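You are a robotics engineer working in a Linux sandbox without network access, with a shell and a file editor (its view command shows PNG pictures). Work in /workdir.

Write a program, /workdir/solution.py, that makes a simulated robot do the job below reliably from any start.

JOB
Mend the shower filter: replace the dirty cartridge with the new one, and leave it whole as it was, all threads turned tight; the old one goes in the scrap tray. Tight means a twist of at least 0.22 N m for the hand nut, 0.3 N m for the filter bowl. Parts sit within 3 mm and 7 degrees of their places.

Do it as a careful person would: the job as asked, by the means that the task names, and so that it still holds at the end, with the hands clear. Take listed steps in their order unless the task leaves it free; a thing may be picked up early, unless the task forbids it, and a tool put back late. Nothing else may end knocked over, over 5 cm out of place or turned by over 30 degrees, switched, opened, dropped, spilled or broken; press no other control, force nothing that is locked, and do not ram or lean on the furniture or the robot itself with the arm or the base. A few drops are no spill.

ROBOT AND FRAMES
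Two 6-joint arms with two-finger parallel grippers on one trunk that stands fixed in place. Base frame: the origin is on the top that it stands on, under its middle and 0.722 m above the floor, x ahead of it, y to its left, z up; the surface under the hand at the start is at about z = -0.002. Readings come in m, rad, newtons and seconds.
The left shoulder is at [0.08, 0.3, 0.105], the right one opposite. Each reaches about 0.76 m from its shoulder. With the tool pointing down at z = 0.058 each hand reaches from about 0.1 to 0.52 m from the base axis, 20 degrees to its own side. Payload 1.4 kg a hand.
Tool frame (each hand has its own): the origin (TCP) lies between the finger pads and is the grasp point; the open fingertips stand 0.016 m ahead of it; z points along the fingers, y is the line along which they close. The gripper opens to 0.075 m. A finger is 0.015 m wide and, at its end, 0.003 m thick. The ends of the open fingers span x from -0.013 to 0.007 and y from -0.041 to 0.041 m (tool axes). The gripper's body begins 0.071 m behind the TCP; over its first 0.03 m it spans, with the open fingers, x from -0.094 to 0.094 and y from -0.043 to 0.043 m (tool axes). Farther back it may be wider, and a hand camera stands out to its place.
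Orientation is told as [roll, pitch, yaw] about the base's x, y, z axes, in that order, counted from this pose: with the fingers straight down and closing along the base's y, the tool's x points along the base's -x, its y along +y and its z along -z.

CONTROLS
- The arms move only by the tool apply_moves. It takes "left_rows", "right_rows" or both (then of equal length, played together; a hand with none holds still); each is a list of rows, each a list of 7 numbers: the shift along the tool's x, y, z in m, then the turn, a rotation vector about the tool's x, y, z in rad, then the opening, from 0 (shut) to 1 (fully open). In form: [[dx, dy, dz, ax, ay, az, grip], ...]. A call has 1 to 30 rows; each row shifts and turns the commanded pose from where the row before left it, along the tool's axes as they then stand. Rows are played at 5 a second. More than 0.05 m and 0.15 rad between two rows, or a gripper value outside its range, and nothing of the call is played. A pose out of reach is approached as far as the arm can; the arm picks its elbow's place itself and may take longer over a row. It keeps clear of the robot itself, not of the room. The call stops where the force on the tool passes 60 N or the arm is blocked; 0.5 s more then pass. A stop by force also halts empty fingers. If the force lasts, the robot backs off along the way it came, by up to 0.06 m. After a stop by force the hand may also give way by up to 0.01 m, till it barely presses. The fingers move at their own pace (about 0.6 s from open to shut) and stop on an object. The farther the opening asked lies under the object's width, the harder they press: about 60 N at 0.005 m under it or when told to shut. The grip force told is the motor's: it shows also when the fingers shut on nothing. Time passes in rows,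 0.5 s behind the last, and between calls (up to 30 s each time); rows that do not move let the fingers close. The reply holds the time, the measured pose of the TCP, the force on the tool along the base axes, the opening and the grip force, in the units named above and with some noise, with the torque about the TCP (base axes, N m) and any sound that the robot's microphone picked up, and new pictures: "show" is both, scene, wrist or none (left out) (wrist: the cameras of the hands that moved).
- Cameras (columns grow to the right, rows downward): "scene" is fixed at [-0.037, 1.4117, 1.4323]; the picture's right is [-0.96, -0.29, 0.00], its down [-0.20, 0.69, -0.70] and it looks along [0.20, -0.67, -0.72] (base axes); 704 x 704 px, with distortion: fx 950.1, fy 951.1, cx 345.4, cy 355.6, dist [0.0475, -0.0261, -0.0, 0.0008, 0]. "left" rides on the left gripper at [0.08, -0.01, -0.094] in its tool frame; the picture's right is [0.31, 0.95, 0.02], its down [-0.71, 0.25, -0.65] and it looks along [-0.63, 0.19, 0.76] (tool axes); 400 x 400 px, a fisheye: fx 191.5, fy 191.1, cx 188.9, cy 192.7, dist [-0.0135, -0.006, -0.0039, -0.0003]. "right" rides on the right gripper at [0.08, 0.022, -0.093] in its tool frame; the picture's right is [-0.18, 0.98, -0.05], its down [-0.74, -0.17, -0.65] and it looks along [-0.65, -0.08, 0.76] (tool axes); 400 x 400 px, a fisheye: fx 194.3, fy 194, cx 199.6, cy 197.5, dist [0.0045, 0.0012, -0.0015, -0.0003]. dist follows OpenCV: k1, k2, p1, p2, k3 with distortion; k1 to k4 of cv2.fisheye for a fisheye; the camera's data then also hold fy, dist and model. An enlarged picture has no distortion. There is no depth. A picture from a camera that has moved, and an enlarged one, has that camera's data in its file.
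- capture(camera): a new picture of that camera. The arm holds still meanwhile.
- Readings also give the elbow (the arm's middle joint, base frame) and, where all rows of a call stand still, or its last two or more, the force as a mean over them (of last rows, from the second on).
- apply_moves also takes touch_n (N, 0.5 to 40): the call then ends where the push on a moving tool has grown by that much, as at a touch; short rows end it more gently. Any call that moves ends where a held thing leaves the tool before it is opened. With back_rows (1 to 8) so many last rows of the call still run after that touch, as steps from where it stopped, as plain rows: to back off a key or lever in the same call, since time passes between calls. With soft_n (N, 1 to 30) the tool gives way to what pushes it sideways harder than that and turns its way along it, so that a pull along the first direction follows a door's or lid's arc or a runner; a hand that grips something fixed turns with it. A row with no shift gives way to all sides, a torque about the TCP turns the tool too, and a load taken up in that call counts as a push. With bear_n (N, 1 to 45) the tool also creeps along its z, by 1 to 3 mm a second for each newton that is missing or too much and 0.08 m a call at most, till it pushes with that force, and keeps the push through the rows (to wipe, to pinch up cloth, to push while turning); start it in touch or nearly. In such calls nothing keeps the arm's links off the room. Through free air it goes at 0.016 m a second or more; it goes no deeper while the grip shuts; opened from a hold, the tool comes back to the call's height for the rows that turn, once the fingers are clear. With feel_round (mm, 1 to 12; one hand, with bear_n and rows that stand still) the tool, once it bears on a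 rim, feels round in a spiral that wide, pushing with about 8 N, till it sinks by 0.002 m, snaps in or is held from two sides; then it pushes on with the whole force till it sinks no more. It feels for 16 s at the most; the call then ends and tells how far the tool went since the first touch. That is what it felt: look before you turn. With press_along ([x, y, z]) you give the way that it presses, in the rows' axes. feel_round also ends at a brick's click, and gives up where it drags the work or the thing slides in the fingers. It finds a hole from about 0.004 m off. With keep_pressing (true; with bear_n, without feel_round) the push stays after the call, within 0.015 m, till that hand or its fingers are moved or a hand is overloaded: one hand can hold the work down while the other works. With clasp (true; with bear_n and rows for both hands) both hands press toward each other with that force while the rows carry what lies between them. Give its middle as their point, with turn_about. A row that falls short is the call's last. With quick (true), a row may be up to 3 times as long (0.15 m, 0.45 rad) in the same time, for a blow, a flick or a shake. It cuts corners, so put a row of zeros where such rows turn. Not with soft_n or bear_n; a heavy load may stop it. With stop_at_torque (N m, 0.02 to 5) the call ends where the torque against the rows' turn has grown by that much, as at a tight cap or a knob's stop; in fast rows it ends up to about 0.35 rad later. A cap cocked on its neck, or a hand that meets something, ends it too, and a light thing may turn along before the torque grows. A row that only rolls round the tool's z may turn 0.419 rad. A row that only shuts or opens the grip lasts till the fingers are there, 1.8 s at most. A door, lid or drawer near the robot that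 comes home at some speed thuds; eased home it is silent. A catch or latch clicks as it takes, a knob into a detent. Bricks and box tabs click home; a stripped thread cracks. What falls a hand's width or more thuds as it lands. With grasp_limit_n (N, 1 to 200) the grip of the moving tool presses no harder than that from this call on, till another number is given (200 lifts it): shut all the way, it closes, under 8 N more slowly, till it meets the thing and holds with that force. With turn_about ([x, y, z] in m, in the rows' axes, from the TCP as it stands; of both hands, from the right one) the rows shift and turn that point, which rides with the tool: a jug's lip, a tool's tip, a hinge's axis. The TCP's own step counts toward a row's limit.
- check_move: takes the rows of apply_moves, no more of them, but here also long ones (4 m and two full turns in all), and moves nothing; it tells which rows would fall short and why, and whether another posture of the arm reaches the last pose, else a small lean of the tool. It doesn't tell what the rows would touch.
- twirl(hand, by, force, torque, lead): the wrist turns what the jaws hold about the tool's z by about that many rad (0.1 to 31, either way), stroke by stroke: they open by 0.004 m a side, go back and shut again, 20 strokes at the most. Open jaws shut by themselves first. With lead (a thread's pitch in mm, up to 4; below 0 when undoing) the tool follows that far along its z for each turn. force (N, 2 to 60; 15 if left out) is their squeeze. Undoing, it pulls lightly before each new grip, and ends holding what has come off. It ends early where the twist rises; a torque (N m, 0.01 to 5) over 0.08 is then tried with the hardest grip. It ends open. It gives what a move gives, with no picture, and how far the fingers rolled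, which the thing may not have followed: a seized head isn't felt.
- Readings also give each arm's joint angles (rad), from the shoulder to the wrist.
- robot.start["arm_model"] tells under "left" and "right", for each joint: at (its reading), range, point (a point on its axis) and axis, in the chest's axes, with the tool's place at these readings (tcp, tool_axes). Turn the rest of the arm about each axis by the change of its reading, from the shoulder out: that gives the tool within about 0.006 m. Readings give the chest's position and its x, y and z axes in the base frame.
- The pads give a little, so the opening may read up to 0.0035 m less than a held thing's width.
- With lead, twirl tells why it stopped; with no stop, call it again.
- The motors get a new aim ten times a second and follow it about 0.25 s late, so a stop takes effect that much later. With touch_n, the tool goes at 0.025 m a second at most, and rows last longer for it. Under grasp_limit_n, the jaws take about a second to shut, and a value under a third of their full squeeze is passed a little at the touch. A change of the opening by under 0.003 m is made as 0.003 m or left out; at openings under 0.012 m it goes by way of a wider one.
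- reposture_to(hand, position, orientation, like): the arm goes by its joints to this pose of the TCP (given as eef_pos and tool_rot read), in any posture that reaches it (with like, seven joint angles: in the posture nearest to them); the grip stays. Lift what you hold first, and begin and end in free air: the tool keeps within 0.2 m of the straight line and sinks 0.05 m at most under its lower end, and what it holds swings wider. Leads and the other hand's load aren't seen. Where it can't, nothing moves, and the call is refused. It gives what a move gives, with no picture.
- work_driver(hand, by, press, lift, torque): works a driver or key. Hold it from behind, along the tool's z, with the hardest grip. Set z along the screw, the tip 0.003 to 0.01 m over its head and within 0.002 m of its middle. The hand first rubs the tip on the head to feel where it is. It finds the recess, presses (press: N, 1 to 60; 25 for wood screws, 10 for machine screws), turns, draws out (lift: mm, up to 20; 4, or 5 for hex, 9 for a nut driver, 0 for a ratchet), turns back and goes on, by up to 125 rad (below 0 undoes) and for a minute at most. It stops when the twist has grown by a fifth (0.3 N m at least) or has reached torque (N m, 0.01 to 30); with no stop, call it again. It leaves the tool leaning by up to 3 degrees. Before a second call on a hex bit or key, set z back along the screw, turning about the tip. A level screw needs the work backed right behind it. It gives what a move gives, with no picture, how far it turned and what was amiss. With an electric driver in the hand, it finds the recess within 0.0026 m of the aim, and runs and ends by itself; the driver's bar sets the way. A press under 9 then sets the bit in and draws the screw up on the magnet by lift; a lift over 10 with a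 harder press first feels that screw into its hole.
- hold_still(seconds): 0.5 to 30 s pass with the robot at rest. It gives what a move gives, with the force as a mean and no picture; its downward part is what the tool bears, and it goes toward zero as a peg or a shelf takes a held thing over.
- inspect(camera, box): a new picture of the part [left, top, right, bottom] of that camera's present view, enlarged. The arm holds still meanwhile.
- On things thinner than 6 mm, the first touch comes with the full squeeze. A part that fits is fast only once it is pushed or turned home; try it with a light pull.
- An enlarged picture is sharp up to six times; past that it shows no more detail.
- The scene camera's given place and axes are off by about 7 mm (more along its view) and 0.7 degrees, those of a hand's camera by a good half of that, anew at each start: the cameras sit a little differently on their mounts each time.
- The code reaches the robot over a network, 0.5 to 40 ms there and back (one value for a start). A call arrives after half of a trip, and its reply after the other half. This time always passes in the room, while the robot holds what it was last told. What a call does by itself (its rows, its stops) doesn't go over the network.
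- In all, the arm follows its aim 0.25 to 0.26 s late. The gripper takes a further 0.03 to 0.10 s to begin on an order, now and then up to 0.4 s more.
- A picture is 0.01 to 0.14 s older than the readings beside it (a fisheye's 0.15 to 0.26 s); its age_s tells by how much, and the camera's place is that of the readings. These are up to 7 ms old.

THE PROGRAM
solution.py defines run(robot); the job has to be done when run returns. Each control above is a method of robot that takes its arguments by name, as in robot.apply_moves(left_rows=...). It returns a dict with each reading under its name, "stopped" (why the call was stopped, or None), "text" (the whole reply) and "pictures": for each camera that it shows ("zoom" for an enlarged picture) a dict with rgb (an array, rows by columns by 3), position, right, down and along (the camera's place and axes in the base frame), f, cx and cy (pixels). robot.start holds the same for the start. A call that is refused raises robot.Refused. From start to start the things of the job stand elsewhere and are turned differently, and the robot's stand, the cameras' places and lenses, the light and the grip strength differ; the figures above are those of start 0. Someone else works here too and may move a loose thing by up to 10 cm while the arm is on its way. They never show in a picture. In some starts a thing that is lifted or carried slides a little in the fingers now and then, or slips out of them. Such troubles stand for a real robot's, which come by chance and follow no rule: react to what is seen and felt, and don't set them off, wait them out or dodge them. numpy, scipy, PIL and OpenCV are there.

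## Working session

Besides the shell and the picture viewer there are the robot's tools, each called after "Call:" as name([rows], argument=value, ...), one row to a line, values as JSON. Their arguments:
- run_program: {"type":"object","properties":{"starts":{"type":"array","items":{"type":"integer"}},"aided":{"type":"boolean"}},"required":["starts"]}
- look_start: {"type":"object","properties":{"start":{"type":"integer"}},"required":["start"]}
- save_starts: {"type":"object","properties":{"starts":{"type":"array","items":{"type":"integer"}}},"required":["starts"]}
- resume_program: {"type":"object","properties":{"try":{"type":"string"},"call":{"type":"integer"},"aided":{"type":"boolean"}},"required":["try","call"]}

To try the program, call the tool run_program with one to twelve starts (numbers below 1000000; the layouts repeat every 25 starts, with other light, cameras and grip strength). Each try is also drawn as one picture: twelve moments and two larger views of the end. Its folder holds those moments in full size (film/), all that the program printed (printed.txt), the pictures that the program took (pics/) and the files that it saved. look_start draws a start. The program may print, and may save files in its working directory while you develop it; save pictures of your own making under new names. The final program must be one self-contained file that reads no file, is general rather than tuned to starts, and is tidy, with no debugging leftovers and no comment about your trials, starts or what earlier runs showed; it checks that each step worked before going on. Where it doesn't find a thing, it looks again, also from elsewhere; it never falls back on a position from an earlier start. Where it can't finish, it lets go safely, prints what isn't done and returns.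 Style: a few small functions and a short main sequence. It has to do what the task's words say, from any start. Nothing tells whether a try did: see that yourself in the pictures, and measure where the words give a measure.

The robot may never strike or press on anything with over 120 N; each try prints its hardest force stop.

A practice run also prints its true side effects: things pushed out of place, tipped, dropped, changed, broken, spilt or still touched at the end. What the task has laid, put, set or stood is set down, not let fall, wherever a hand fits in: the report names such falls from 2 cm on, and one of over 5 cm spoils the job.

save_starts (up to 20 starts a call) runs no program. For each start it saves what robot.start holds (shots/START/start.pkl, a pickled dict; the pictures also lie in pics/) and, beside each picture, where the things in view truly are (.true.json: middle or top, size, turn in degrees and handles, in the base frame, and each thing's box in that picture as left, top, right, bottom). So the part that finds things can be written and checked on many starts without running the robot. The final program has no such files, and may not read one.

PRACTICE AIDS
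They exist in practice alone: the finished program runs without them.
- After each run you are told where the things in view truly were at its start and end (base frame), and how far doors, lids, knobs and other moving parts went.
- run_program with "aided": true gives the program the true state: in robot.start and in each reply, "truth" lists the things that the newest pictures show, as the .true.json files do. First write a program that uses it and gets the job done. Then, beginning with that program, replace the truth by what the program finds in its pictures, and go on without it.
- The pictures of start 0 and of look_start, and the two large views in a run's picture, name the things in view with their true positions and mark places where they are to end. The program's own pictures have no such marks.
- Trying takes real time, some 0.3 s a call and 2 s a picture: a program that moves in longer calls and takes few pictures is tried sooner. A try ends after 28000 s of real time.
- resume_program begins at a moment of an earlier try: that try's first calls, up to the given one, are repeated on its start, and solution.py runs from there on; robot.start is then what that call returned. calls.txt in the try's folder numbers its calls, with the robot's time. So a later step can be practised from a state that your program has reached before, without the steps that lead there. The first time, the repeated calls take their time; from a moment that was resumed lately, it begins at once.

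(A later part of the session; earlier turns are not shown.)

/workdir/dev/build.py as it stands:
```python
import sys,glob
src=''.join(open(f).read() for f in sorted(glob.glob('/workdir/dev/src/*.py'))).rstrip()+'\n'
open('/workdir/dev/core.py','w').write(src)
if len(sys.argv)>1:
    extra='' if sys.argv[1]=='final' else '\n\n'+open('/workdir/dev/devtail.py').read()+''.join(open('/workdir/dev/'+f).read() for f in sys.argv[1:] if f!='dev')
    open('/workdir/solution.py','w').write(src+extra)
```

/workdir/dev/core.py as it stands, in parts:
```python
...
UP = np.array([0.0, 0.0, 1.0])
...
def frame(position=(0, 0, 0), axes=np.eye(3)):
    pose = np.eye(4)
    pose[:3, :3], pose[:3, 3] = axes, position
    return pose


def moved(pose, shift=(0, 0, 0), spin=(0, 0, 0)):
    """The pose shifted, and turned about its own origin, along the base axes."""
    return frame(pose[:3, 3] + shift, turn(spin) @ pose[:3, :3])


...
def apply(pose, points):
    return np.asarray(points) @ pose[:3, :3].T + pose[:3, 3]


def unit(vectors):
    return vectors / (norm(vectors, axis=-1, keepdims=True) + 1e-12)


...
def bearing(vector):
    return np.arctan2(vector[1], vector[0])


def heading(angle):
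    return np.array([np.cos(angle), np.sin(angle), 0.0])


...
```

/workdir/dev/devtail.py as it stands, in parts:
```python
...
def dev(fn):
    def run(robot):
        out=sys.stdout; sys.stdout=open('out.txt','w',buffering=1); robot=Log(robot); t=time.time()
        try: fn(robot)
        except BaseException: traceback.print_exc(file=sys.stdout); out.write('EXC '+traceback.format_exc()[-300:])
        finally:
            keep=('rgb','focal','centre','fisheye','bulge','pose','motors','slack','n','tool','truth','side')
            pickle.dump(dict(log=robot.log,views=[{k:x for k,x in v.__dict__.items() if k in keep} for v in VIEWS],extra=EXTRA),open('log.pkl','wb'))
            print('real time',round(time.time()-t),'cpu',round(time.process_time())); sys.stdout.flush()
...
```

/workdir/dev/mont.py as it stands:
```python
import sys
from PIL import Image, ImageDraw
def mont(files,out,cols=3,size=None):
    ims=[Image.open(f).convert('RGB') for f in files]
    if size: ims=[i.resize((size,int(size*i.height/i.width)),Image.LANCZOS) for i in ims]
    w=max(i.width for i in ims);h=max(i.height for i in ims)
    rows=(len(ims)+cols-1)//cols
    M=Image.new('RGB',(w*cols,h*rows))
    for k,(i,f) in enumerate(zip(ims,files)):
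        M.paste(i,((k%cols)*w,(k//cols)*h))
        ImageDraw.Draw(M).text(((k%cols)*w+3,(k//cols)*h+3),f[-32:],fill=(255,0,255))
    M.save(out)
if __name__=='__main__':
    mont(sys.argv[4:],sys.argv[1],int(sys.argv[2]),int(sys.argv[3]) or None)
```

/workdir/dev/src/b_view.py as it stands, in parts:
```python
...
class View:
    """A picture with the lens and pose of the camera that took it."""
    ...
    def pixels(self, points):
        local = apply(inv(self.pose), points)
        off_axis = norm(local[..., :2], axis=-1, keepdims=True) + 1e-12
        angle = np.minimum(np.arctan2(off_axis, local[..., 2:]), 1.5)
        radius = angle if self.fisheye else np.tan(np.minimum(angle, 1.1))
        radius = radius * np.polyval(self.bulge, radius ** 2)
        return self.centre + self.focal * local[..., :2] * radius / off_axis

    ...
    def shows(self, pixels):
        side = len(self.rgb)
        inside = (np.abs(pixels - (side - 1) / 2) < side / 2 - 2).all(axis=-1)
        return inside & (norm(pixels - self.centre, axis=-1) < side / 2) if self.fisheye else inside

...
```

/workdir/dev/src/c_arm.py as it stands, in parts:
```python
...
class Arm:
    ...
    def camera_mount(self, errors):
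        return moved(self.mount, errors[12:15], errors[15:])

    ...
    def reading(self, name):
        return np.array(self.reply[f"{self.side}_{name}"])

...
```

```bash
cd /workdir/dev; cat src/a_base.py src/b_view.py src/c_arm.py src/d_calib.py; cat e1.py
```

```text
"""Replace the dirty cartridge of the shower filter.

The arms first calibrate themselves from their hand cameras. The parts are then found by
fitting their outlines to pictures, taken off the rod, and put back round the new cartridge.
Lengths are in metres, angles in radians, and poses are 4 x 4 matrices in the base frame.
"""
import itertools
import re
from dataclasses import dataclass

import cv2
import numpy as np
from numpy.linalg import inv, norm
from scipy.spatial.transform import Rotation

UP = np.array([0.0, 0.0, 1.0])
FINGERS_DOWN = np.diag([-1.0, 1.0, -1.0])


class Failed(Exception):
    """A step could not be done."""


# ---------------------------------------------------------------- geometry

def turn(vector):
    return cv2.Rodrigues(np.asarray(vector, float))[0]


def frame(position=(0, 0, 0), axes=np.eye(3)):
    pose = np.eye(4)
    pose[:3, :3], pose[:3, 3] = axes, position
    return pose


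def moved(pose, shift=(0, 0, 0), spin=(0, 0, 0)):
    """The pose shifted, and turned about its own origin, along the base axes."""
    return frame(pose[:3, 3] + shift, turn(spin) @ pose[:3, :3])


def gap(start, end):
    """The shift and spin, as six numbers, that take one pose to another."""
    spin = cv2.Rodrigues(end[:3, :3] @ start[:3, :3].T)[0].ravel()
    return np.r_[end[:3, 3] - start[:3, 3], spin]


def apply(pose, points):
    return np.asarray(points) @ pose[:3, :3].T + pose[:3, 3]


def unit(vectors):
    return vectors / (norm(vectors, axis=-1, keepdims=True) + 1e-12)


def squared_up(columns):
    return Rotation.from_matrix(np.transpose(columns)).as_matrix()


def bearing(vector):
    return np.arctan2(vector[1], vector[0])


def heading(angle):
    return np.array([np.cos(angle), np.sin(angle), 0.0])


# ---------------------------------------------------------------- cameras

class View:
    """A picture with the lens and pose of the camera that took it."""

    def __init__(self, picture):
        self.rgb = picture["rgb"]
        self.focal = np.array([picture["f"], picture.get("fy", picture["f"])])
        self.centre = np.array([picture["cx"], picture["cy"]]) - 0.5
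        self.fisheye = picture.get("model") == "fisheye"
        self.bulge = np.r_[1.0, picture.get("dist", [])[:4 if self.fisheye else 2]][::-1]
        axes = squared_up([picture[name] for name in ("right", "down", "along")])
        self.pose = frame(picture["position"], axes)

    def pixels(self, points):
        local = apply(inv(self.pose), points)
        off_axis = norm(local[..., :2], axis=-1, keepdims=True) + 1e-12
        angle = np.minimum(np.arctan2(off_axis, local[..., 2:]), 1.5)
        radius = angle if self.fisheye else np.tan(np.minimum(angle, 1.1))
        radius = radius * np.polyval(self.bulge, radius ** 2)
        return self.centre + self.focal * local[..., :2] * radius / off_axis

    def rays(self, pixels):
        """Unit directions in the camera's own axes."""
        flat = (np.asarray(pixels) - self.centre) / self.focal
        radius = seen = norm(flat, axis=-1, keepdims=True)
        for _ in range(6):
            radius = seen / np.polyval(self.bulge, radius ** 2)
        angle = radius if self.fisheye else np.arctan(radius)
        return np.concatenate([unit(flat) * np.sin(angle), np.cos(angle)], axis=-1)

    def shows(self, pixels):
        side = len(self.rgb)
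        inside = (np.abs(pixels - (side - 1) / 2) < side / 2 - 2).all(axis=-1)
        return inside & (norm(pixels - self.centre, axis=-1) < side / 2) if self.fisheye else inside

    def box(self, point, reach):
        """The square of the picture that shows all within reach of a point."""
        side = len(self.rgb)
        half = np.clip(self.focal[0] * reach / norm(point - self.pose[:3, 3]), side / 14, side / 3.5)
        middle = np.clip(self.pixels(point), half, side - half)
        return [int(edge) for edge in (*(middle - half), *(middle + half))]


# ---------------------------------------------------------------- arms

class Arm:
    """One arm, moved in true poses: the errors of its readings and its friction are made up for."""

    TRAIL = np.array([4, 7, 7, 7, 6, 6]) * 1e-3     # how far a moving joint trails its command
    PLAY = np.array([3, 0, 0, 0, 1.3, 0.6]) * 1e-3  # half the free play that gravity leaves
    # The errors: 6 joint zeros, 6 sags per metre of lever, the camera's shift and its spin.
    USUAL_ERRORS = np.r_[[0] * 6, 0, 14, 10, 8, 60, 0, [0] * 6] * 1e-3
    ERROR_SIZES = np.r_[0, 15, 15, 50, 50, 50, 0, 5, 5, 8, 15, 0, [3] * 3, [4] * 3] * 1e-3

    def __init__(self, robot, side):
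        self.robot, self.side = robot, side
        model, chest = robot.start["arm_model"][side], np.array(robot.start["chest position"])
        real = np.ptp(model["range"], axis=1) > 0
        self.zero, self.limits = np.array(model["at"])[real], np.array(model["range"])[real].T
        self.axes = unit(np.array(model["axis"])[real])
        self.pivots = np.array(model["point"])[real] + chest
        self.zero_pose = frame(model["tcp"] + chest, squared_up(model["tool_axes"]))
        self.base = self.pivots[0] * [1, 1, 0]
        self.errors, self.slack, self.motors = self.USUAL_ERRORS, np.zeros(6), self.zero
        self.grip, self.views = 1.0, []
        self.note(robot.start)
        self.command, self.aim, self.lead = self.read_pose, self.pose, np.zeros(6)
        self.lens = View(robot.start["pictures"][side])
        self.mount = inv(self.read_pose) @ self.lens.pose

    def chain(self, joints):
        """The tool's pose at these joint angles, and its Jacobian."""
        link, axes, pivots = np.eye(4), [], []
        for axis, pivot, angle in zip(self.axes, self.pivots, joints - self.zero):
            axes.append(link[:3, :3] @ axis)
            pivots.append(apply(link, pivot))
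            spin = turn(axis * angle)
            link = link @ frame(pivot - spin @ pivot, spin)
        tool = link @ self.zero_pose
        return tool, np.c_[np.cross(axes, tool[:3, 3] - pivots), axes].T

    def joints_for(self, pose, guess=None):
        joints = self.motors if guess is None else guess
        for _ in range(40):
            tool, jacobian = self.chain(joints)
            miss = gap(tool, pose)
            if norm(miss) < 2e-5:
                break
            step = np.linalg.solve(jacobian.T @ jacobian + 1e-5 * np.eye(6), jacobian.T @ miss)
            joints = np.clip(joints + step / max(1, 3 * np.abs(step).max()), *self.limits)
        return joints

    def misreading(self, motors, errors):
        """How far the joints stand from their readings, play apart."""
        return errors[:6] - errors[6:12] * self.chain(motors)[1][2]

    def true_pose(self, motors, slack, errors):
        return self.chain(motors + self.misreading(motors, errors) - slack)[0]

    def camera_mount(self, errors):
        return moved(self.mount, errors[12:15], errors[15:])

    def note(self, reply, way=()):
        """Take in a reply; way holds the motor angles that were aimed at on the way there."""
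        self.reply = reply
        axes = Rotation.from_euler("xyz", self.reading("tool_rot")).as_matrix() @ FINGERS_DOWN
        self.read_pose = frame(self.reading("eef_pos"), axes)
        now = self.joints_for(self.read_pose, way[-1] if len(way) else None)
        last_run = now - self.motors
        for motors in way:
            last_run = np.where(np.abs(now - motors) > 0.03, now - motors, last_run)
        self.motors, self.slack = now, np.clip(self.slack + last_run, -self.PLAY, self.PLAY)
        self.pose = self.true_pose(self.motors, self.slack, self.errors)

    def reading(self, name):
        return np.array(self.reply[f"{self.side}_{name}"])

    def motors_for(self, pose, guess=None):
        joints = self.joints_for(pose, guess)
        return joints - self.misreading(joints - self.errors[:6], self.errors)

    def reaches(self, pose):
        motors = self.motors_for(pose, self.zero)
        spare = min((motors - self.limits[0]).min(), (self.limits[1] - motors).min())
        return spare > 0.03 and norm(gap(self.true_pose(motors, 0, self.errors), pose)) < 1e-3

    def stance(self, position, lean, swing=0.0):
        """A pose with level jaws, the fingers leaning away from the arm's base, swung about z."""
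        facing = bearing(position - self.base) + swing
        return frame(position, turn(UP * facing) @ turn([0, -lean, 0]) @ FINGERS_DOWN)

    def play(self, commands, way=(), **options):
        """Send commanded poses as rows; tells why the robot stopped, if it did."""
        for first in range(0, len(commands), 30):
            poses = [self.command] + commands[first:first + 30]
            steps = [gap(a, b).reshape(2, 3) for a, b in zip(poses, poses[1:])]
            rows = [[*(step @ pose[:3, :3]).ravel().tolist(), self.grip] for step, pose in zip(steps, poses)]
            reply = self.robot.apply_moves(**{f"{self.side}_rows": rows}, **options)
            row = re.search(r"row (\d+)", reply["stopped"] or "")
            done = min(int(row[1]), len(rows)) if row else len(rows)
            self.note(reply, way[first:first + done])
            self.command = poses[done]
            if reply["stopped"]:
                line, behind = unit(steps[done - 1]), gap(self.command, self.read_pose).reshape(2, 3)
                self.command = moved(self.command, *(line * (line * behind).sum(axis=1)[:, None]))
                self.aim, self.lead = self.pose, np.zeros(6)
                return reply["stopped"]
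        return None

    def move(self, *poses, speed=0.15, rest=0, **options):
        """Go through the poses in straight lines, each joint's command leading by what it trails."""
        way, commands, most = [self.motors_for(self.aim)], [], self.TRAIL + self.PLAY
        for pose in poses:
            shift, spin = gap(self.aim, pose).reshape(2, 3)
            count = int(max(norm(shift) * 5 / speed, norm(spin) / 0.115)) + 1
            for share in np.arange(1, count + 1) / count:
                way.append(self.motors_for(moved(self.aim, share * shift, share * spin), way[-1]))
                self.lead = np.clip(self.lead + 4 * (way[-1] - way[-2]),
                                    np.minimum(-most, 0.8 * self.lead), np.maximum(most, 0.8 * self.lead))
                commands.append(self.chain(way[-1] + self.lead)[0])
            self.aim = pose
        return self.play(commands + commands[-1:] * rest, way[1:], **options)

    def settle(self, within=0.0006, point=(0, 0, 0), tries=10):
        """Correct the command till a point of the tool is where it is aimed."""
        wanted = self.motors_for(self.aim)
        for _ in range(tries):
            if norm(apply(self.aim, point) - apply(self.pose, point)) < within:
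                return True
            short = wanted + self.slack - self.motors
            ahead = np.sign(short)
            least = np.where(np.abs(short) > 0.001, 0.3 * self.TRAIL + self.PLAY, -np.inf)
            self.lead = ahead * np.maximum(ahead * self.lead + 0.8 * np.abs(short), least)
            self.lead = np.clip(self.lead, -4 * self.TRAIL, 4 * self.TRAIL)
            self.play([self.chain(wanted + self.lead)[0]])
        return False

    def jaws(self, width, force=200):
        """Open or shut the fingers; tells the opening that they come to."""
        self.grip = float(min(width / 0.075, 1))
        self.play([self.command], grasp_limit_n=force)
        return self.reading("gripper_width")

    def look(self, at=None, reach=0.04):
        """The hand camera's whole view, or an enlargement of what lies within reach of a point."""
        camera = self.pose @ self.camera_mount(self.errors)
        if at is None:
            view = View(self.robot.capture(camera=self.side)["pictures"][self.side])
        else:
            self.lens.pose = camera
            reply = self.robot.inspect(camera=self.side, box=self.lens.box(at, reach))
            view = View(reply["pictures"]["zoom"])
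        view.pose, view.motors, view.slack = camera, self.motors, self.slack
        return view


# ---------------------------------------------------------------- self-calibration

def shared_sights(views):
    """Features seen in two views, as the two views' numbers and the ray in each."""
    sift = cv2.SIFT_create(contrastThreshold=0.02, enable_precise_upscale=True)
    found = [sift.detectAndCompute(cv2.cvtColor(v.rgb, cv2.COLOR_RGB2GRAY), None) for v in views]
    spots = [np.array([key.pt for key in keys]) for keys, _ in found]
    marks = [np.sqrt(mark / mark.sum(axis=1, keepdims=True)) for _, mark in found]
    sights = []
    for i, j in itertools.combinations(range(len(views)), 2):
        unlike = 1 - marks[i] @ marks[j].T
        best, second = np.partition(unlike, 1, axis=1)[:, :2].T
        here, there = spots[i], spots[j][unlike.argmin(axis=1)]
        good = (best < 0.45 * second) & (norm(here - there, axis=1) > 4)
        good &= views[i].shows(here) & views[j].shows(there)
        sights.append((np.full(good.sum(), i), np.full(good.sum(), j),
                       views[i].rays(here[good]), views[j].rays(there[good])))
    return [np.concatenate(column) for column in zip(*sights)]


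def calibrate(arm, views):
    """Find the arm's errors that make the rays to each shared feature meet."""
    first, second, first_rays, second_rays = shared_sights(views)

    def cameras(scaled):
        errors = arm.USUAL_ERRORS + scaled * arm.ERROR_SIZES
        tools = [arm.true_pose(view.motors, view.slack, errors) for view in views]
        return np.array(tools) @ arm.camera_mount(errors)

    def misses(scaled):
        poses = cameras(scaled)
        baseline = unit(poses[first, :3, 3] - poses[second, :3, 3])
        a = np.cross(baseline, np.einsum("nij,nj->ni", poses[first, :3, :3], first_rays))
        b = np.cross(baseline, np.einsum("nij,nj->ni", poses[second, :3, :3], second_rays))
        return (np.cross(a, b) * baseline).sum(axis=1) / norm(np.c_[a, b], axis=1)

    scaled, nudges = np.zeros(18), np.eye(18)
    for tolerance in np.r_[np.geomspace(0.05, 0.003, 8), [0.003] * 4]:
        miss = misses(scaled)
        slope = np.array([misses(scaled + 1e-3 * nudge) - miss for nudge in nudges]) * 1e3
        weighted = slope / (1 + (miss / tolerance) ** 2) ** 2 / 0.005 ** 2
        scaled -= np.linalg.solve(weighted @ slope.T + nudges, weighted @ miss + scaled)
    arm.errors = arm.USUAL_ERRORS + scaled * arm.ERROR_SIZES
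    arm.aim = arm.pose = arm.true_pose(arm.motors, arm.slack, arm.errors)
    for view, pose in zip(views, cameras(scaled)):
        view.pose = pose
    return np.median(np.abs(miss)), len(miss), np.sqrt(np.diag(inv(weighted @ slope.T + nudges))) * arm.ERROR_SIZES


# Bearing toward the other arm, reach, height, lean and swing of the views from above the work.
SURVEY = [(-0.35, 0.24, 0.23, 0.50, 0.0), (-0.45, 0.25, 0.24, 0.70, 0.8), (-0.10, 0.37, 0.34, 1.15, 0.4),
          (0.00, 0.17, 0.22, 0.40, 0.0), (0.10, 0.26, 0.24, 0.80, 0.9), (0.30, 0.22, 0.30, 1.00, 0.0),
          (0.40, 0.26, 0.24, 0.75, -0.8), (0.55, 0.38, 0.32, 1.10, -0.3), (0.60, 0.20, 0.22, 0.45, 0.4),
          (0.80, 0.32, 0.23, 0.55, 0.1), (0.85, 0.26, 0.24, 0.80, -0.9), (0.30, 0.26, 0.22, 0.45, -0.2)]


def survey(arm):
    """Rise, look at the work from all round, and calibrate the arm on these pictures."""
    inward = -np.sign(arm.base[1])
    arm.move(arm.stance(arm.pose[:3, 3] * [1, 1, 0] + UP * 0.23, 0.6))
    for toward, reach, height, lean, swing in SURVEY:
        spot = arm.base + heading(inward * toward) * reach + UP * height
        arm.move(arm.stance(spot, lean, inward * swing), rest=2)
        arm.views.append(arm.look())
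    return calibrate(arm, arm.views)


@dev
def run(robot):
    c=np.array(robot.T['filter bowl']['centre']); top=c*[1,1,0]+UP*robot.T['filter bowl']['foot_top_z'][1]
    arm=Arm(robot,'left' if c[1]>0 else 'right')
    m,n,sd=survey(arm); print(m*191,n,(arm.errors*1e3).round(1),(sd*1e3).round(1),sep='\n')
    for sw in (-.8,.8,0):
        arm.move(arm.stance(top+UP*.045,.55 if sw else .4,sw),rest=2); arm.views.append(arm.look()); arm.look(top-UP*.015,.045); arm.look(c,.1)
    yaw=np.radians(robot.T['service board']['yaw']); mat=c*[1,1,0]-heading(yaw)*.2
    arm.move(arm.stance(mat+UP*.21,.6))
    for sw in (-.5,.5):
        arm.move(arm.stance(mat+UP*.1,.15,sw),rest=2); arm.views.append(arm.look())
    m,n,sd=calibrate(arm,arm.views); print(m*191,n,(arm.errors*1e3).round(1),(sd*1e3).round(1),sep='\n')
    for v in VIEWS: v.pose=arm.true_pose(v.motors,v.slack,arm.errors)@arm.camera_mount(arm.errors)
    rng=np.random.default_rng(0); _p=arm.play
    def play(*a,**k):
        r=_p(*a,**k); print((gap(arm.aim,arm.pose)[:3]*1e3).round(1),end=' '); return r
    arm.play=play
    for i in range(12):
        arm.move(arm.stance(mat+UP*.09+rng.uniform(-.02,.02,3),.25)); print(arm.settle(.0004))
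        if i%3==0:
            for k in range(4): arm.move(moved(arm.aim,-UP*.002))
            print('<down')
```

```bash
cd /workdir; ls runs/007_start3 runs/007_start3/pics; cat shots/10/pics/000_scene.true.json | head -c 3500; python3 dev/mont.py dev/m1.png 3 400 $(ls runs/007_start3/pics/*.png | sed -n '13,21p')
```

```text
runs/007_start3:
calls.txt
film
film.png
log.pkl
out.txt
pics
printed.txt
solution.py

runs/007_start3/pics:
000_left.json
000_left.png
000_right.json
000_right.png
000_scene.json
000_scene.png
003_right.json
003_right.png
006_right.json
006_right.png
008_right.json
008_right.png
010_right.json
010_right.png
013_right.json
013_right.png
015_right.json
015_right.png
017_right.json
017_right.png
020_right.json
020_right.png
022_right.json
022_right.png
024_right.json
024_right.png
027_right.json
027_right.png
029_right.json
029_right.png
032_right.json
032_right.png
033_zoom.json
033_zoom.png
034_zoom.json
034_zoom.png
036_right.json
036_right.png
037_zoom.json
037_zoom.png
038_zoom.json
038_zoom.png
041_right.json
041_right.png
042_zoom.json
042_zoom.png
043_zoom.json
043_zoom.png
046_right.json
046_right.png
049_right.json
049_right.png
{"time_s": 0.0, "things": [{"name": "new cartridge", "centre": [0.385, -0.506, 0.026], "size": [0.043, 0.043, 0.036], "yaw": -147.0, "tilt": 0, "foot_top_z": [0.008, 0.044], "box": [572, 546, 637, 623]}, {"name": "spacer disc", "centre": [0.282, -0.11, 0.08], "size": [0.047, 0.047, 0.009], "yaw": -76.0, "tilt": 0, "foot_top_z": [0.076, 0.085], "box": [322, 322, 366, 342]}, {"name": "carbon block", "centre": [0.282, -0.11, 0.1], "size": [0.043, 0.043, 0.03], "yaw": -76.0, "tilt": 0, "foot_top_z": [0.085, 0.115], "box": [323, 294, 365, 333]}, {"name": "hand nut", "centre": [0.282, -0.11, 0.122], "size": [0.026, 0.026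, 0.011], "yaw": -107.0, "tilt": 0, "foot_top_z": [0.116, 0.127], "box": [331, 294, 357, 303]}, {"name": "filter bowl", "centre": [0.282, -0.11, 0.098], "size": [0.066, 0.066, 0.114], "yaw": -76.0, "tilt": 0, "foot_top_z": [0.04, 0.155], "box": [313, 258, 375, 375]}, {"name": "dirty cartridge", "centre": [0.282, -0.11, 0.058], "size": [0.043, 0.043, 0.036], "yaw": -76.0, "tilt": 0, "foot_top_z": [0.04, 0.076], "box": [324, 336, 365, 364]}, {"name": "scrap tray", "top": [0.363, -0.35, 0.012], "size": [0.099, 0.078], "yaw": 79.0}, {"name": "scrap tray", "centre": [0.363, -0.35, 0.02], "size": [0.109, 0.087, 0.024], "yaw": 79.0, "tilt": 0, "foot_top_z": [0.008, 0.032], "box": [440, 441, 559, 531]}, {"name": "filter leaflet", "centre": [0.458, 0.229, 0.129], "size": [0.42, 0.193, 0.265], "yaw": -74.0, "tilt": 0, "foot_top_z": [-0.003, 0.262], "box": [281, 89, 545, 343]}, {"name": "service board", "centre": [0.3, -0.184, 0.006], "size": [0.775, 0.227, 0.018], "yaw": -76.0, "tilt": 0, "foot_top_z": [-0.003, 0.015], "box": [154, 282, 753, 723]}, {"name": "teal t-shirt", "centre": [0.568, -0.215, 0.029], "corners": [[0.575, -0.31, 0.007], [0.681, -0.242, 0.009], [0.526, -0.117, -0.001], [0.469, -0.199, -0.002]], "top_z": 0.104, "own_corners": [[0.641, -0.187, -0.002], [0.587, -0.218, -0.002], [0.524, -0.132, -0.002], [0.648, -0.267, -0.002]], "lies_open": 0.2, "neck": [0.482, -0.199, 0.003], "box": [525, 318, 742, 451]}, {"name": "filter head", "centre": [0.282, -0.11, 0.066], "size": [0.091, 0.076, 0.115], "yaw": -76.0, "tilt": 0, "foot_top_z": [0.008, 0.123], "box": [300, 348, 391, 406]}, {"name": "cedar block", "centre": [0.475, -0.068, 0.008], "size": [0.036, 0.053, 0.021], "yaw": 96.0, "tilt": 0, "foot_top_z": [-0.003, 0.018], "box": [467, 340, 519, 370]}, {"name": "folded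 yellow t-shirt", "centre": [0.634, -0.474, 0.048], "size": [0.189, 0.229, 0.021], "yaw": 116.0, "tilt": 9, "foot_top_z": [0.017, 0.079], "box": [699, 455, 750, 540]}, {"name": "folded red t-shirt", "centre": [0.649, -0.462, 0.023], "size": [0.189, 0.229, 0.021], "yaw": 109.0, "tilt": 18, "foot_top_z": [-0.004, 0.051]}, {"name": "linen tray", "centre": [0.65, -0.459, 0.003], "size": [0.229, 0.232, 0.012], "yaw": 104.0, "tilt": 0, "foot_top_z": [-0.003, 0.009], "box": [659, 455, 750, 559]}]}
```

View /workdir/start0/pics/000_scene.png

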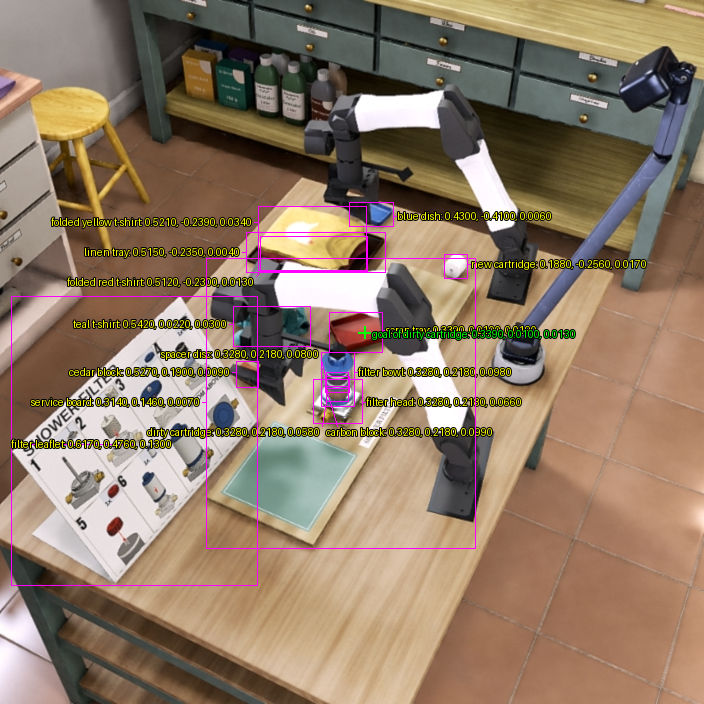

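View /workdir/dev/m1.png

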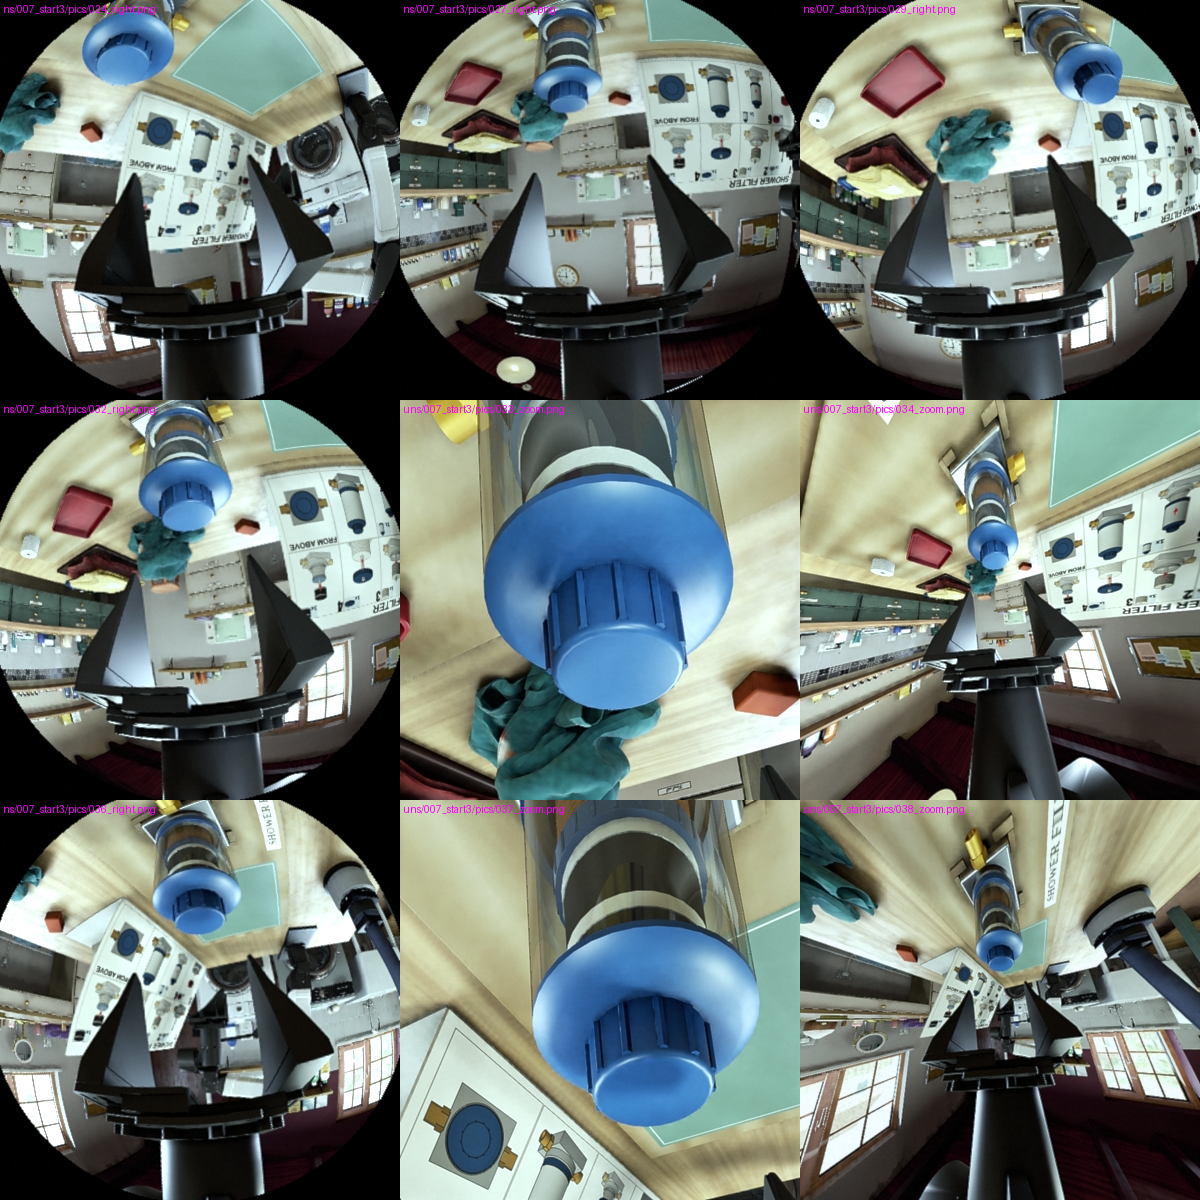

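```bash
cd /workdir/dev; cat > src/e_fit.py <<'EOF'
# ---------------------------------------------------------------- fitting outlines

@dataclass
class Part:
    """A round thing made of drums (radius, bottom, top); its pose is that of its foot."""
    name: str
    drums: list
    pose: np.ndarray = None
    scale: float = 1.0

    def outline(self, eye):
        """Points and tangents of the edges seen from eye, all in the part's own frame."""
        points, tangents = [], []
        for radius, bottom, top in self.drums:
            out = np.array([heading(angle) for angle in np.arange(0, 2 * np.pi, 0.14)])
            near = out @ eye > radius
            for level, seen in ((bottom, near | (eye[2] < bottom)), (top, near | (eye[2] > top))):
                points += list(radius * out[seen] + UP * level)
                tangents += list(np.cross(UP, out[seen]))
            aside = np.arccos(min(radius / norm(eye[:2]), 1))
            for side, level in itertools.product((-aside, aside), np.arange(bottom + 0.002, top, 0.003)):
                points.append(radius * heading(bearing(eye) + side) + UP * level)
                tangents.append(UP)
        points, tangents = np.array(points), np.array(tangents)
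        sight = points + unit(eye - points) * np.arange(0.001, 0.08, 0.002)[:, None, None]
        hidden = np.zeros(len(points), bool)
        for radius, bottom, top in self.drums:
            between = (sight[..., 2] > bottom) & (sight[..., 2] < top)
            hidden |= (between & (norm(sight[..., :2], axis=-1) < radius - 2e-4)).any(axis=0)
        return points[~hidden], tangents[~hidden]


def sample(image, pixels):
    return cv2.remap(image, pixels.astype(np.float32), None, cv2.INTER_LINEAR, borderMode=cv2.BORDER_REPLICATE)


def edge_misses(thing, view, reach):
    """For each point of the outline: how far across it the picture's edge lies, how clear that
    edge is, and how the point moves across with the thing's shift, spin and scale."""
    eye = view.pose[:3, 3]
    points, tangents = thing.outline(apply(inv(thing.pose), eye) / thing.scale)
    points, tangents = apply(thing.pose, points * thing.scale), tangents @ thing.pose[:3, :3].T
    across = unit(np.cross(points - eye, tangents))
    seen = view.shows(view.pixels(points)) & ~view.hides(points)
    points, across = points[seen], across[seen]
    if not seen.any():
        return np.zeros(0), np.zeros(0), np.zeros((0, 7)), np.zeros(0)
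    grain = np.maximum(norm(points - eye, axis=1) / view.focal[0], 2e-4)
    offsets = np.linspace(-1, 1, 25) * np.maximum(reach, 3 * grain)[:, None]
    shades = sample(view.shades, view.pixels(points[:, None] + offsets[..., None] * across[:, None]))
    steps = norm(shades[:, 4:] + shades[:, 3:-1] - shades[:, 1:-3] - shades[:, :-4], axis=-1) / 2
    peaks = (steps[:, 1:-1] >= steps[:, 2:]) & (steps[:, 1:-1] > steps[:, :-2])
    clear = peaks * steps[:, 1:-1] ** 2 / (steps[:, 1:-1] ** 2 + 0.2 ** 2)
    rows, best = np.arange(len(points)), (clear * np.hanning(31)[6:-6]).argmax(axis=1)
    before, peak, after = (steps[rows, best + k] for k in range(3))
    place = best - 9 + (after - before) / (4 * peak - 2 * before - 2 * after + 1e-9)
    lever = points - thing.pose[:3, 3]
    slopes = np.c_[across, np.cross(lever, across), (lever * across).sum(axis=1)]
    return place.clip(-12, 12) * offsets[:, 13], clear[rows, best], slopes, grain


def fit(thing, views, reach=0.008, doubt=(0.01, 0.01, 0.01, 0.1, 0.1, 0, 0)):
    """Move the thing's outline onto the edges in the views; tells the share of it that is found.

    doubt tells how unsure its shift, its spin and its scale are beforehand."""
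    doubt, change = np.array(doubt), np.zeros(7)
    pose, scale = thing.pose, thing.scale
    for width in np.geomspace(reach, 0.0012, 10):
        found = [edge_misses(thing, view, width) for view in views]
        miss, clear, slopes, grain = (np.concatenate(column) for column in zip(*found))
        slopes, allowed, step = slopes * doubt, np.maximum(width / 3, grain), np.zeros(7)
        for _ in range(4):
            agrees = 1 / (1 + ((miss - slopes @ step) / allowed) ** 2) ** 2
            weighted = slopes.T * clear * agrees / (4 * allowed) ** 2
            step = np.linalg.solve(weighted @ slopes + np.eye(7), weighted @ miss - change)
        change += step
        thing.pose = moved(pose, *(change * doubt)[:6].reshape(2, 3))
        thing.scale = scale * (1 + change[6] * doubt[6])
    return (clear * agrees).sum() / (len(clear) + 10)


EOF
python3 - <<'EOF'
import re
p='/workdir/dev/src/b_view.py'; s=open(p).read()
s=s.replace('''        self.pose = frame(picture["position"], axes)
''','''        self.pose = frame(picture["position"], axes)
        self.shades = cv2.GaussianBlur(np.log(self.rgb + np.float32(30)), (0, 0), 0.7)
        self.tool = self.opening = None
''')
s=s.replace('''    def box(self''','''    def hides(self, points):
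        """Which of the points lie behind the hand's own fingers."""
        if self.tool is None:
            return np.zeros(len(points), bool)
        eye, points = apply(inv(self.tool), self.pose[:3, 3]), apply(inv(self.tool), points)
        depth = np.minimum(np.arange(0.07, 0.16, 0.004)[:, None], norm(points - eye, axis=1))
        x, y, z = (eye + unit(points - eye) * depth[..., None]).T
        back, beside = 0.018 - z, np.abs(y) - self.opening / 2
        inside = (back > 0) & (x < 0.009) & (x > -0.008 - 0.7 * back)
        return (inside & (beside > -0.002) & (beside < 0.007 + 0.45 * back)).any(axis=1)

    def box(self''')
open(p,'w').write(s)
p='/workdir/dev/src/c_arm.py'; s=open(p).read()
s=s.replace('''        view.pose, view.motors, view.slack = camera, self.motors, self.slack
''','''        view.pose, view.motors, view.slack = camera, self.motors, self.slack
        view.tool, view.opening = self.pose, self.reading("gripper_width")
''')
open(p,'w').write(s)
p='/workdir/dev/src/d_calib.py'; s=open(p).read()
s=s.replace('''        view.pose = pose
''','''        view.pose, view.tool = pose, pose @ inv(arm.camera_mount(arm.errors))
''')
open(p,'w').write(s)
p='/workdir/dev/devtail.py'; s=open(p).read()
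s=s.replace("'tool','truth','side')","'tool','truth','side','opening')")
open(p,'w').write(s)
EOF
cat > off.py <<'EOF'
# offline helpers
import pickle,sys,os,glob,json,time
sys.path.insert(0,'/workdir/dev')
from core import *
np.set_printoptions(suppress=True, linewidth=200, precision=4)
def load(run):
    d=pickle.load(open(glob.glob(f'/workdir/runs/{run}/log.pkl')[0],'rb')); vs=[]
    for x in d['views']:
        v=View.__new__(View); v.opening=.075; v.__dict__.update(x); v.shades=cv2.GaussianBlur(np.log(v.rgb+np.float32(30)),(0,0),.7); vs.append(v)
    return d,vs
def draw(v,things=(),size=600,col=(255,0,255),img=None):
    k=size/len(v.rgb); im=cv2.resize(v.rgb,(size,size),interpolation=cv2.INTER_CUBIC) if img is None else img
    for t in things:
        p,_=t.outline(apply(inv(t.pose),v.pose[:3,3])/t.scale); p=apply(t.pose,p*t.scale); h=v.hides(p)
        for q,hh in zip((v.pixels(p)+.5)*k-.5,h): cv2.circle(im,(int(q[0]*16),int(q[1]*16)),20,(255,255,0) if hh else col,-1,cv2.LINE_AA,4)
    return im
def sheet(ims,cols,out='/workdir/dev/m1.png'):
    ims=list(ims)
    while len(ims)%cols: ims.append(ims[0]*0)
    cv2.imwrite(out,np.vstack([np.hstack(ims[i:i+cols]) for i in range(0,len(ims),cols)])[...,::-1])
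EOF
python3 build.py
cat > t1.py <<'EOF'
from off import *
ims=[]
for r in ('007_start1','007_start9','007_start3'):
    d,vs=load(r); T=vs[-1].truth['filter bowl']
    z=[vs[13],vs[16],vs[19]]
    b=Part('bowl',[(.0318,.095,.0985),(.0175,.0985,.1145)],frame([*T['centre'][:2],T['foot_top_z'][1]-.1145]))
    t=time.time(); q=fit(b,z,.012,(.01,.01,.01,.1,.1,0,.03)); print(r,T['centre'],T['foot_top_z'],T['tilt'],T['size'],'fit',q,apply(b.pose,UP*.057*b.scale),b.pose[:3,2],b.scale,time.time()-t)
    ims+=[draw(v,[b],400) for v in z]
sheet(ims,3)
EOF
python3 t1.py
```

```text
007_start1 [0.312, 0.26, 0.1] [0.04, 0.16] 6 [0.065, 0.065, 0.113] fit 0.07406103672475722 [0.3119 0.2589 0.1033] [-0.0069 -0.0032  1.    ] 1.0024653585998937 0.04234504699707031
007_start9 [0.367, 0.235, 0.103] [0.046, 0.16] 0 [0.066, 0.066, 0.114] fit 0.2652129626312506 [0.3682 0.2282 0.0995] [ 0.0087 -0.0332  0.9994] 1.0030649553429676 0.042476654052734375
007_start3 [0.277, -0.136, 0.096] [0.036, 0.156] 0 [0.069, 0.069, 0.12] fit 0.11484581070452432 [ 0.2737 -0.1343  0.0971] [-0.0372  0.0166  0.9992] 1.0033649038164614 0.04141497611999512
```

View /workdir/dev/m1.png

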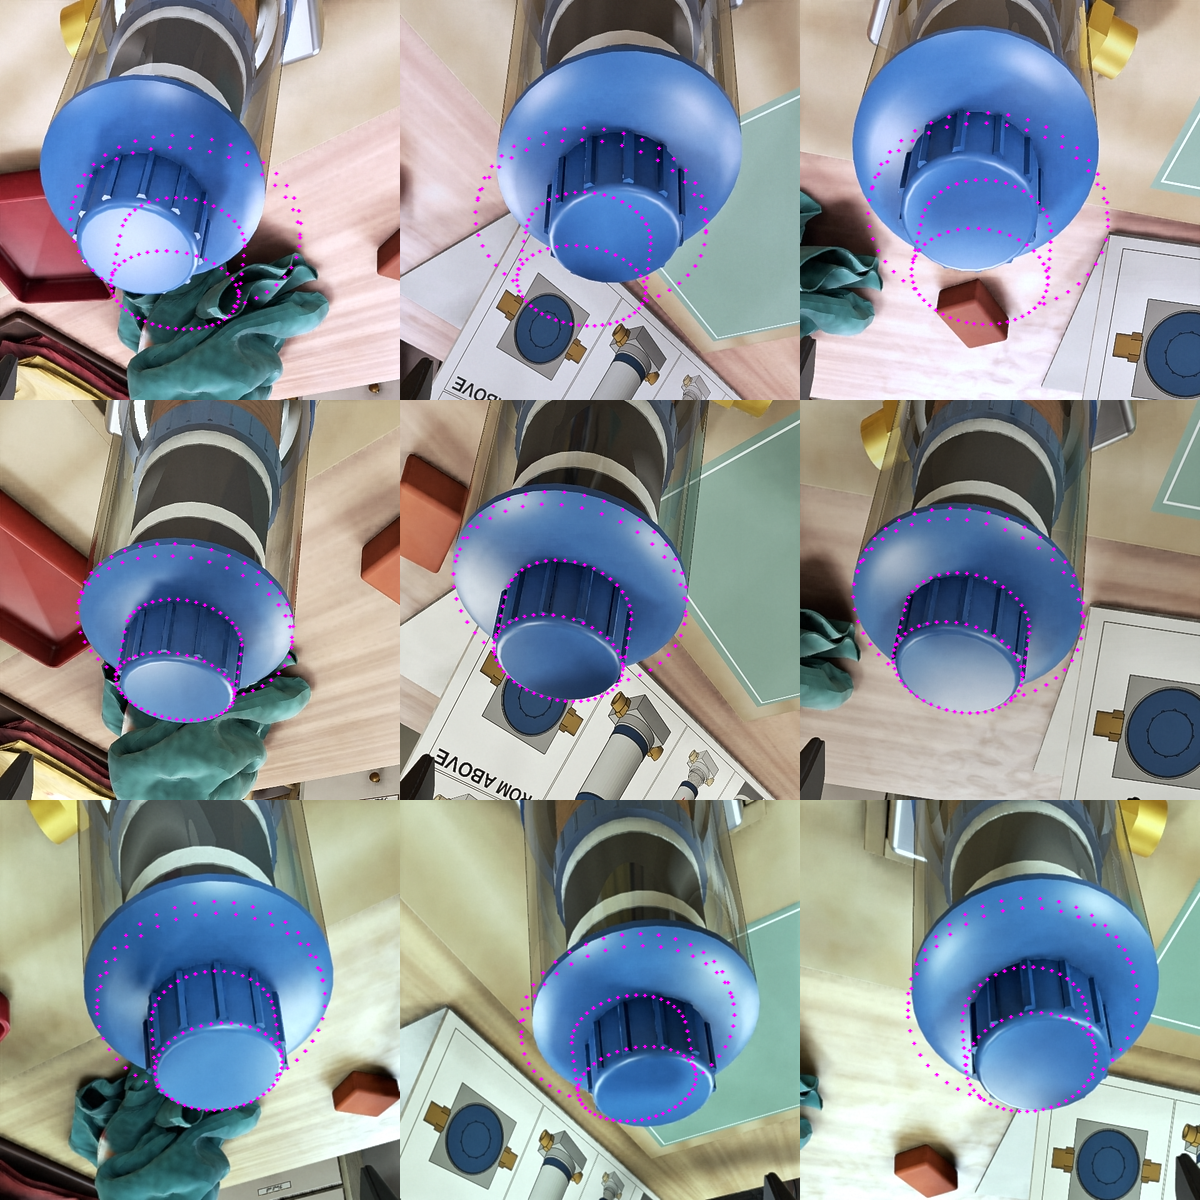

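```bash
cd /workdir/dev; python3 - <<'EOF'
p='/workdir/dev/src/e_fit.py'; s=open(p).read()
s=s[:s.index('def edge_misses')]+'''def nearby_edges(thing, view, reach):
    """For each point of the outline: how far across it the picture's best edges lie, how clear
    they are, how it moves across with the thing's shift, spin and scale, and a pixel's size."""
    eye = view.pose[:3, 3]
    points, tangents = thing.outline(apply(inv(thing.pose), eye) / thing.scale)
    points, tangents = apply(thing.pose, points * thing.scale), tangents @ thing.pose[:3, :3].T
    across = unit(np.cross(points - eye, tangents))
    grain = np.maximum(norm(points - eye, axis=1) / view.focal[0], 2e-4)
    offsets = np.linspace(-1, 1, 81) * np.maximum(reach, 3 * grain)[:, None]
    line = points[:, None] + offsets[..., None] * across[:, None]
    pixels = view.pixels(line)
    along = unit(view.pixels(line + 1e-4 * tangents[:, None]) - pixels)
    right, down = (sample(slope, pixels) for slope in view.slopes)
    crossing = norm(right * along[..., 1:] - down * along[..., :1], axis=-1)
    askew = norm(right * along[..., :1] + down * along[..., 1:], axis=-1)
    before, here, after = crossing[:, :-2], crossing[:, 1:-1], crossing[:, 2:]
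    clear = (crossing ** 2 / (crossing ** 2 + 6 * askew ** 2 + 0.04 ** 2))[:, 1:-1]
    clear *= (here > before) & (here >= after)
    places = offsets[:, 1:-1] + offsets[:, 41:42] * (after - before) / (4 * here - 2 * before - 2 * after + 1e-9)
    best = np.arange(len(points))[:, None], np.argsort(-clear, axis=1)[:, :4]
    lever = points - thing.at(0.5)
    slopes = np.c_[across, np.cross(lever, across), (lever * across).sum(axis=1)]
    seen = view.shows(pixels[:, 40]) & ~view.hides(points)
    return places[best][seen], clear[best][seen], slopes[seen], grain[seen]


def fit(thing, views, shift=0.003, spin=(0.03, 0.03, 0), growth=0.0):
    """Move the thing's outline onto the edges in the views; tells the share of it that is found.

    shift, spin and growth tell how unsure its pose and its scale are beforehand."""
    doubt = np.r_[np.ones(3) * shift, spin, growth]
    middle, scale = frame(thing.at(0.5), thing.pose[:3, :3]), thing.scale
    chance, change = np.random.default_rng(0), np.zeros(7)
    for reach, count in ((2.5 * np.max(shift) + 0.002, 60), (0.003, 1), (0.002, 1)):
        found = [nearby_edges(thing, view, reach) for view in views]
        places, clear, slopes, grain = (np.concatenate(column) for column in zip(*found))
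        slopes, points = slopes * doubt, np.arange(len(grain))
        steps = chance.normal(size=(count, 7)) * np.linspace(0, 1.3, count)[:, None]
        for width in np.geomspace(reach / 4, 0.0004, 12):
            allowed = np.maximum(width, 0.8 * grain)
            misses = (places - (steps @ slopes.T)[..., None]) / allowed[:, None]
            agrees = clear / (1 + misses ** 2)
            edge = agrees.argmax(axis=2)
            weights = agrees.max(axis=2) ** 2 / (3 * allowed) ** 2
            weighted = slopes.T * weights[:, None]
            pull = weighted @ places[points, edge][..., None] - change[:, None]
            steps = np.linalg.solve(weighted @ slopes + np.eye(7), pull)[..., 0]
        support = agrees.max(axis=2).sum(axis=1)
        change += steps[(support - ((change + steps) ** 2).sum(axis=1)).argmax()]
        thing.scale = scale * (1 + change[6] * growth)
        thing.pose = moved(middle, *(change * doubt)[:6].reshape(2, 3)) @ frame(-UP * thing.height / 2)
    return support.max() / (len(grain) + 10)


'''
s=s.replace('''    def outline(self, eye):''','''    @property
    def height(self):
        return self.scale * max(top for _, _, top in self.drums)

    def at(self, share):
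        """The point of its axis at this share of its height."""
        return apply(self.pose, UP * self.height * share)

    def outline(self, eye):''')
open(p,'w').write(s)
p='/workdir/dev/src/b_view.py'; s=open(p).read()
s=s.replace('''        self.shades = cv2.GaussianBlur(np.log(self.rgb + np.float32(30)), (0, 0), 0.7)
''','''        self.shades = cv2.GaussianBlur(np.log(self.rgb + np.float32(30)), (0, 0), 0.6)
        self.slopes = np.gradient(self.shades, axis=(1, 0))
''')
open(p,'w').write(s)
p='/workdir/dev/off.py'; s=open(p).read()
s=s.replace("(0,0),.7);","(0,0),.6); v.slopes=np.gradient(v.shades,axis=(1,0));")
open(p,'w').write(s)
EOF
python3 build.py
cat > t1.py <<'EOF'
from off import *
ims=[]
for r in ('007_start1','007_start9','007_start3'):
    d,vs=load(r); T=vs[-1].truth['filter bowl']
    z=[vs[13],vs[16],vs[19]]
    b=Part('bowl',[(.0318,.089,.093),(.0175,.0985,.1145)],frame([*T['centre'][:2],T['foot_top_z'][1]-.1145]))
    t=time.time(); q=fit(b,z,.006,(.05,.05,0),.03); print(r,T['centre'],T['foot_top_z'],T['tilt'],T['size'],'fit',q,b.at(.5),b.pose[:3,2],b.scale,time.time()-t)
    ims+=[draw(v,[b],400) for v in z]
sheet(ims,3)
EOF
python3 t1.py
```

```text
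007_start1 [0.312, 0.26, 0.1] [0.04, 0.16] 6 [0.065, 0.065, 0.113] fit 0.4984943297123089 [0.3015 0.2549 0.0969] [-0.0331 -0.0169  0.9993] 0.9793462044732204 0.05683541297912598
007_start9 [0.367, 0.235, 0.103] [0.046, 0.16] 0 [0.066, 0.066, 0.114] fit 0.48801512964389493 [0.3674 0.2278 0.1011] [ 0.0237 -0.0293  0.9993] 0.98990557577976 0.05291271209716797
007_start3 [0.277, -0.136, 0.096] [0.036, 0.156] 0 [0.069, 0.069, 0.12] fit 0.469055955088643 [ 0.2686 -0.1342  0.0993] [-0.026   0.0337  0.9991] 1.0204562929630563 0.05579257011413574
```

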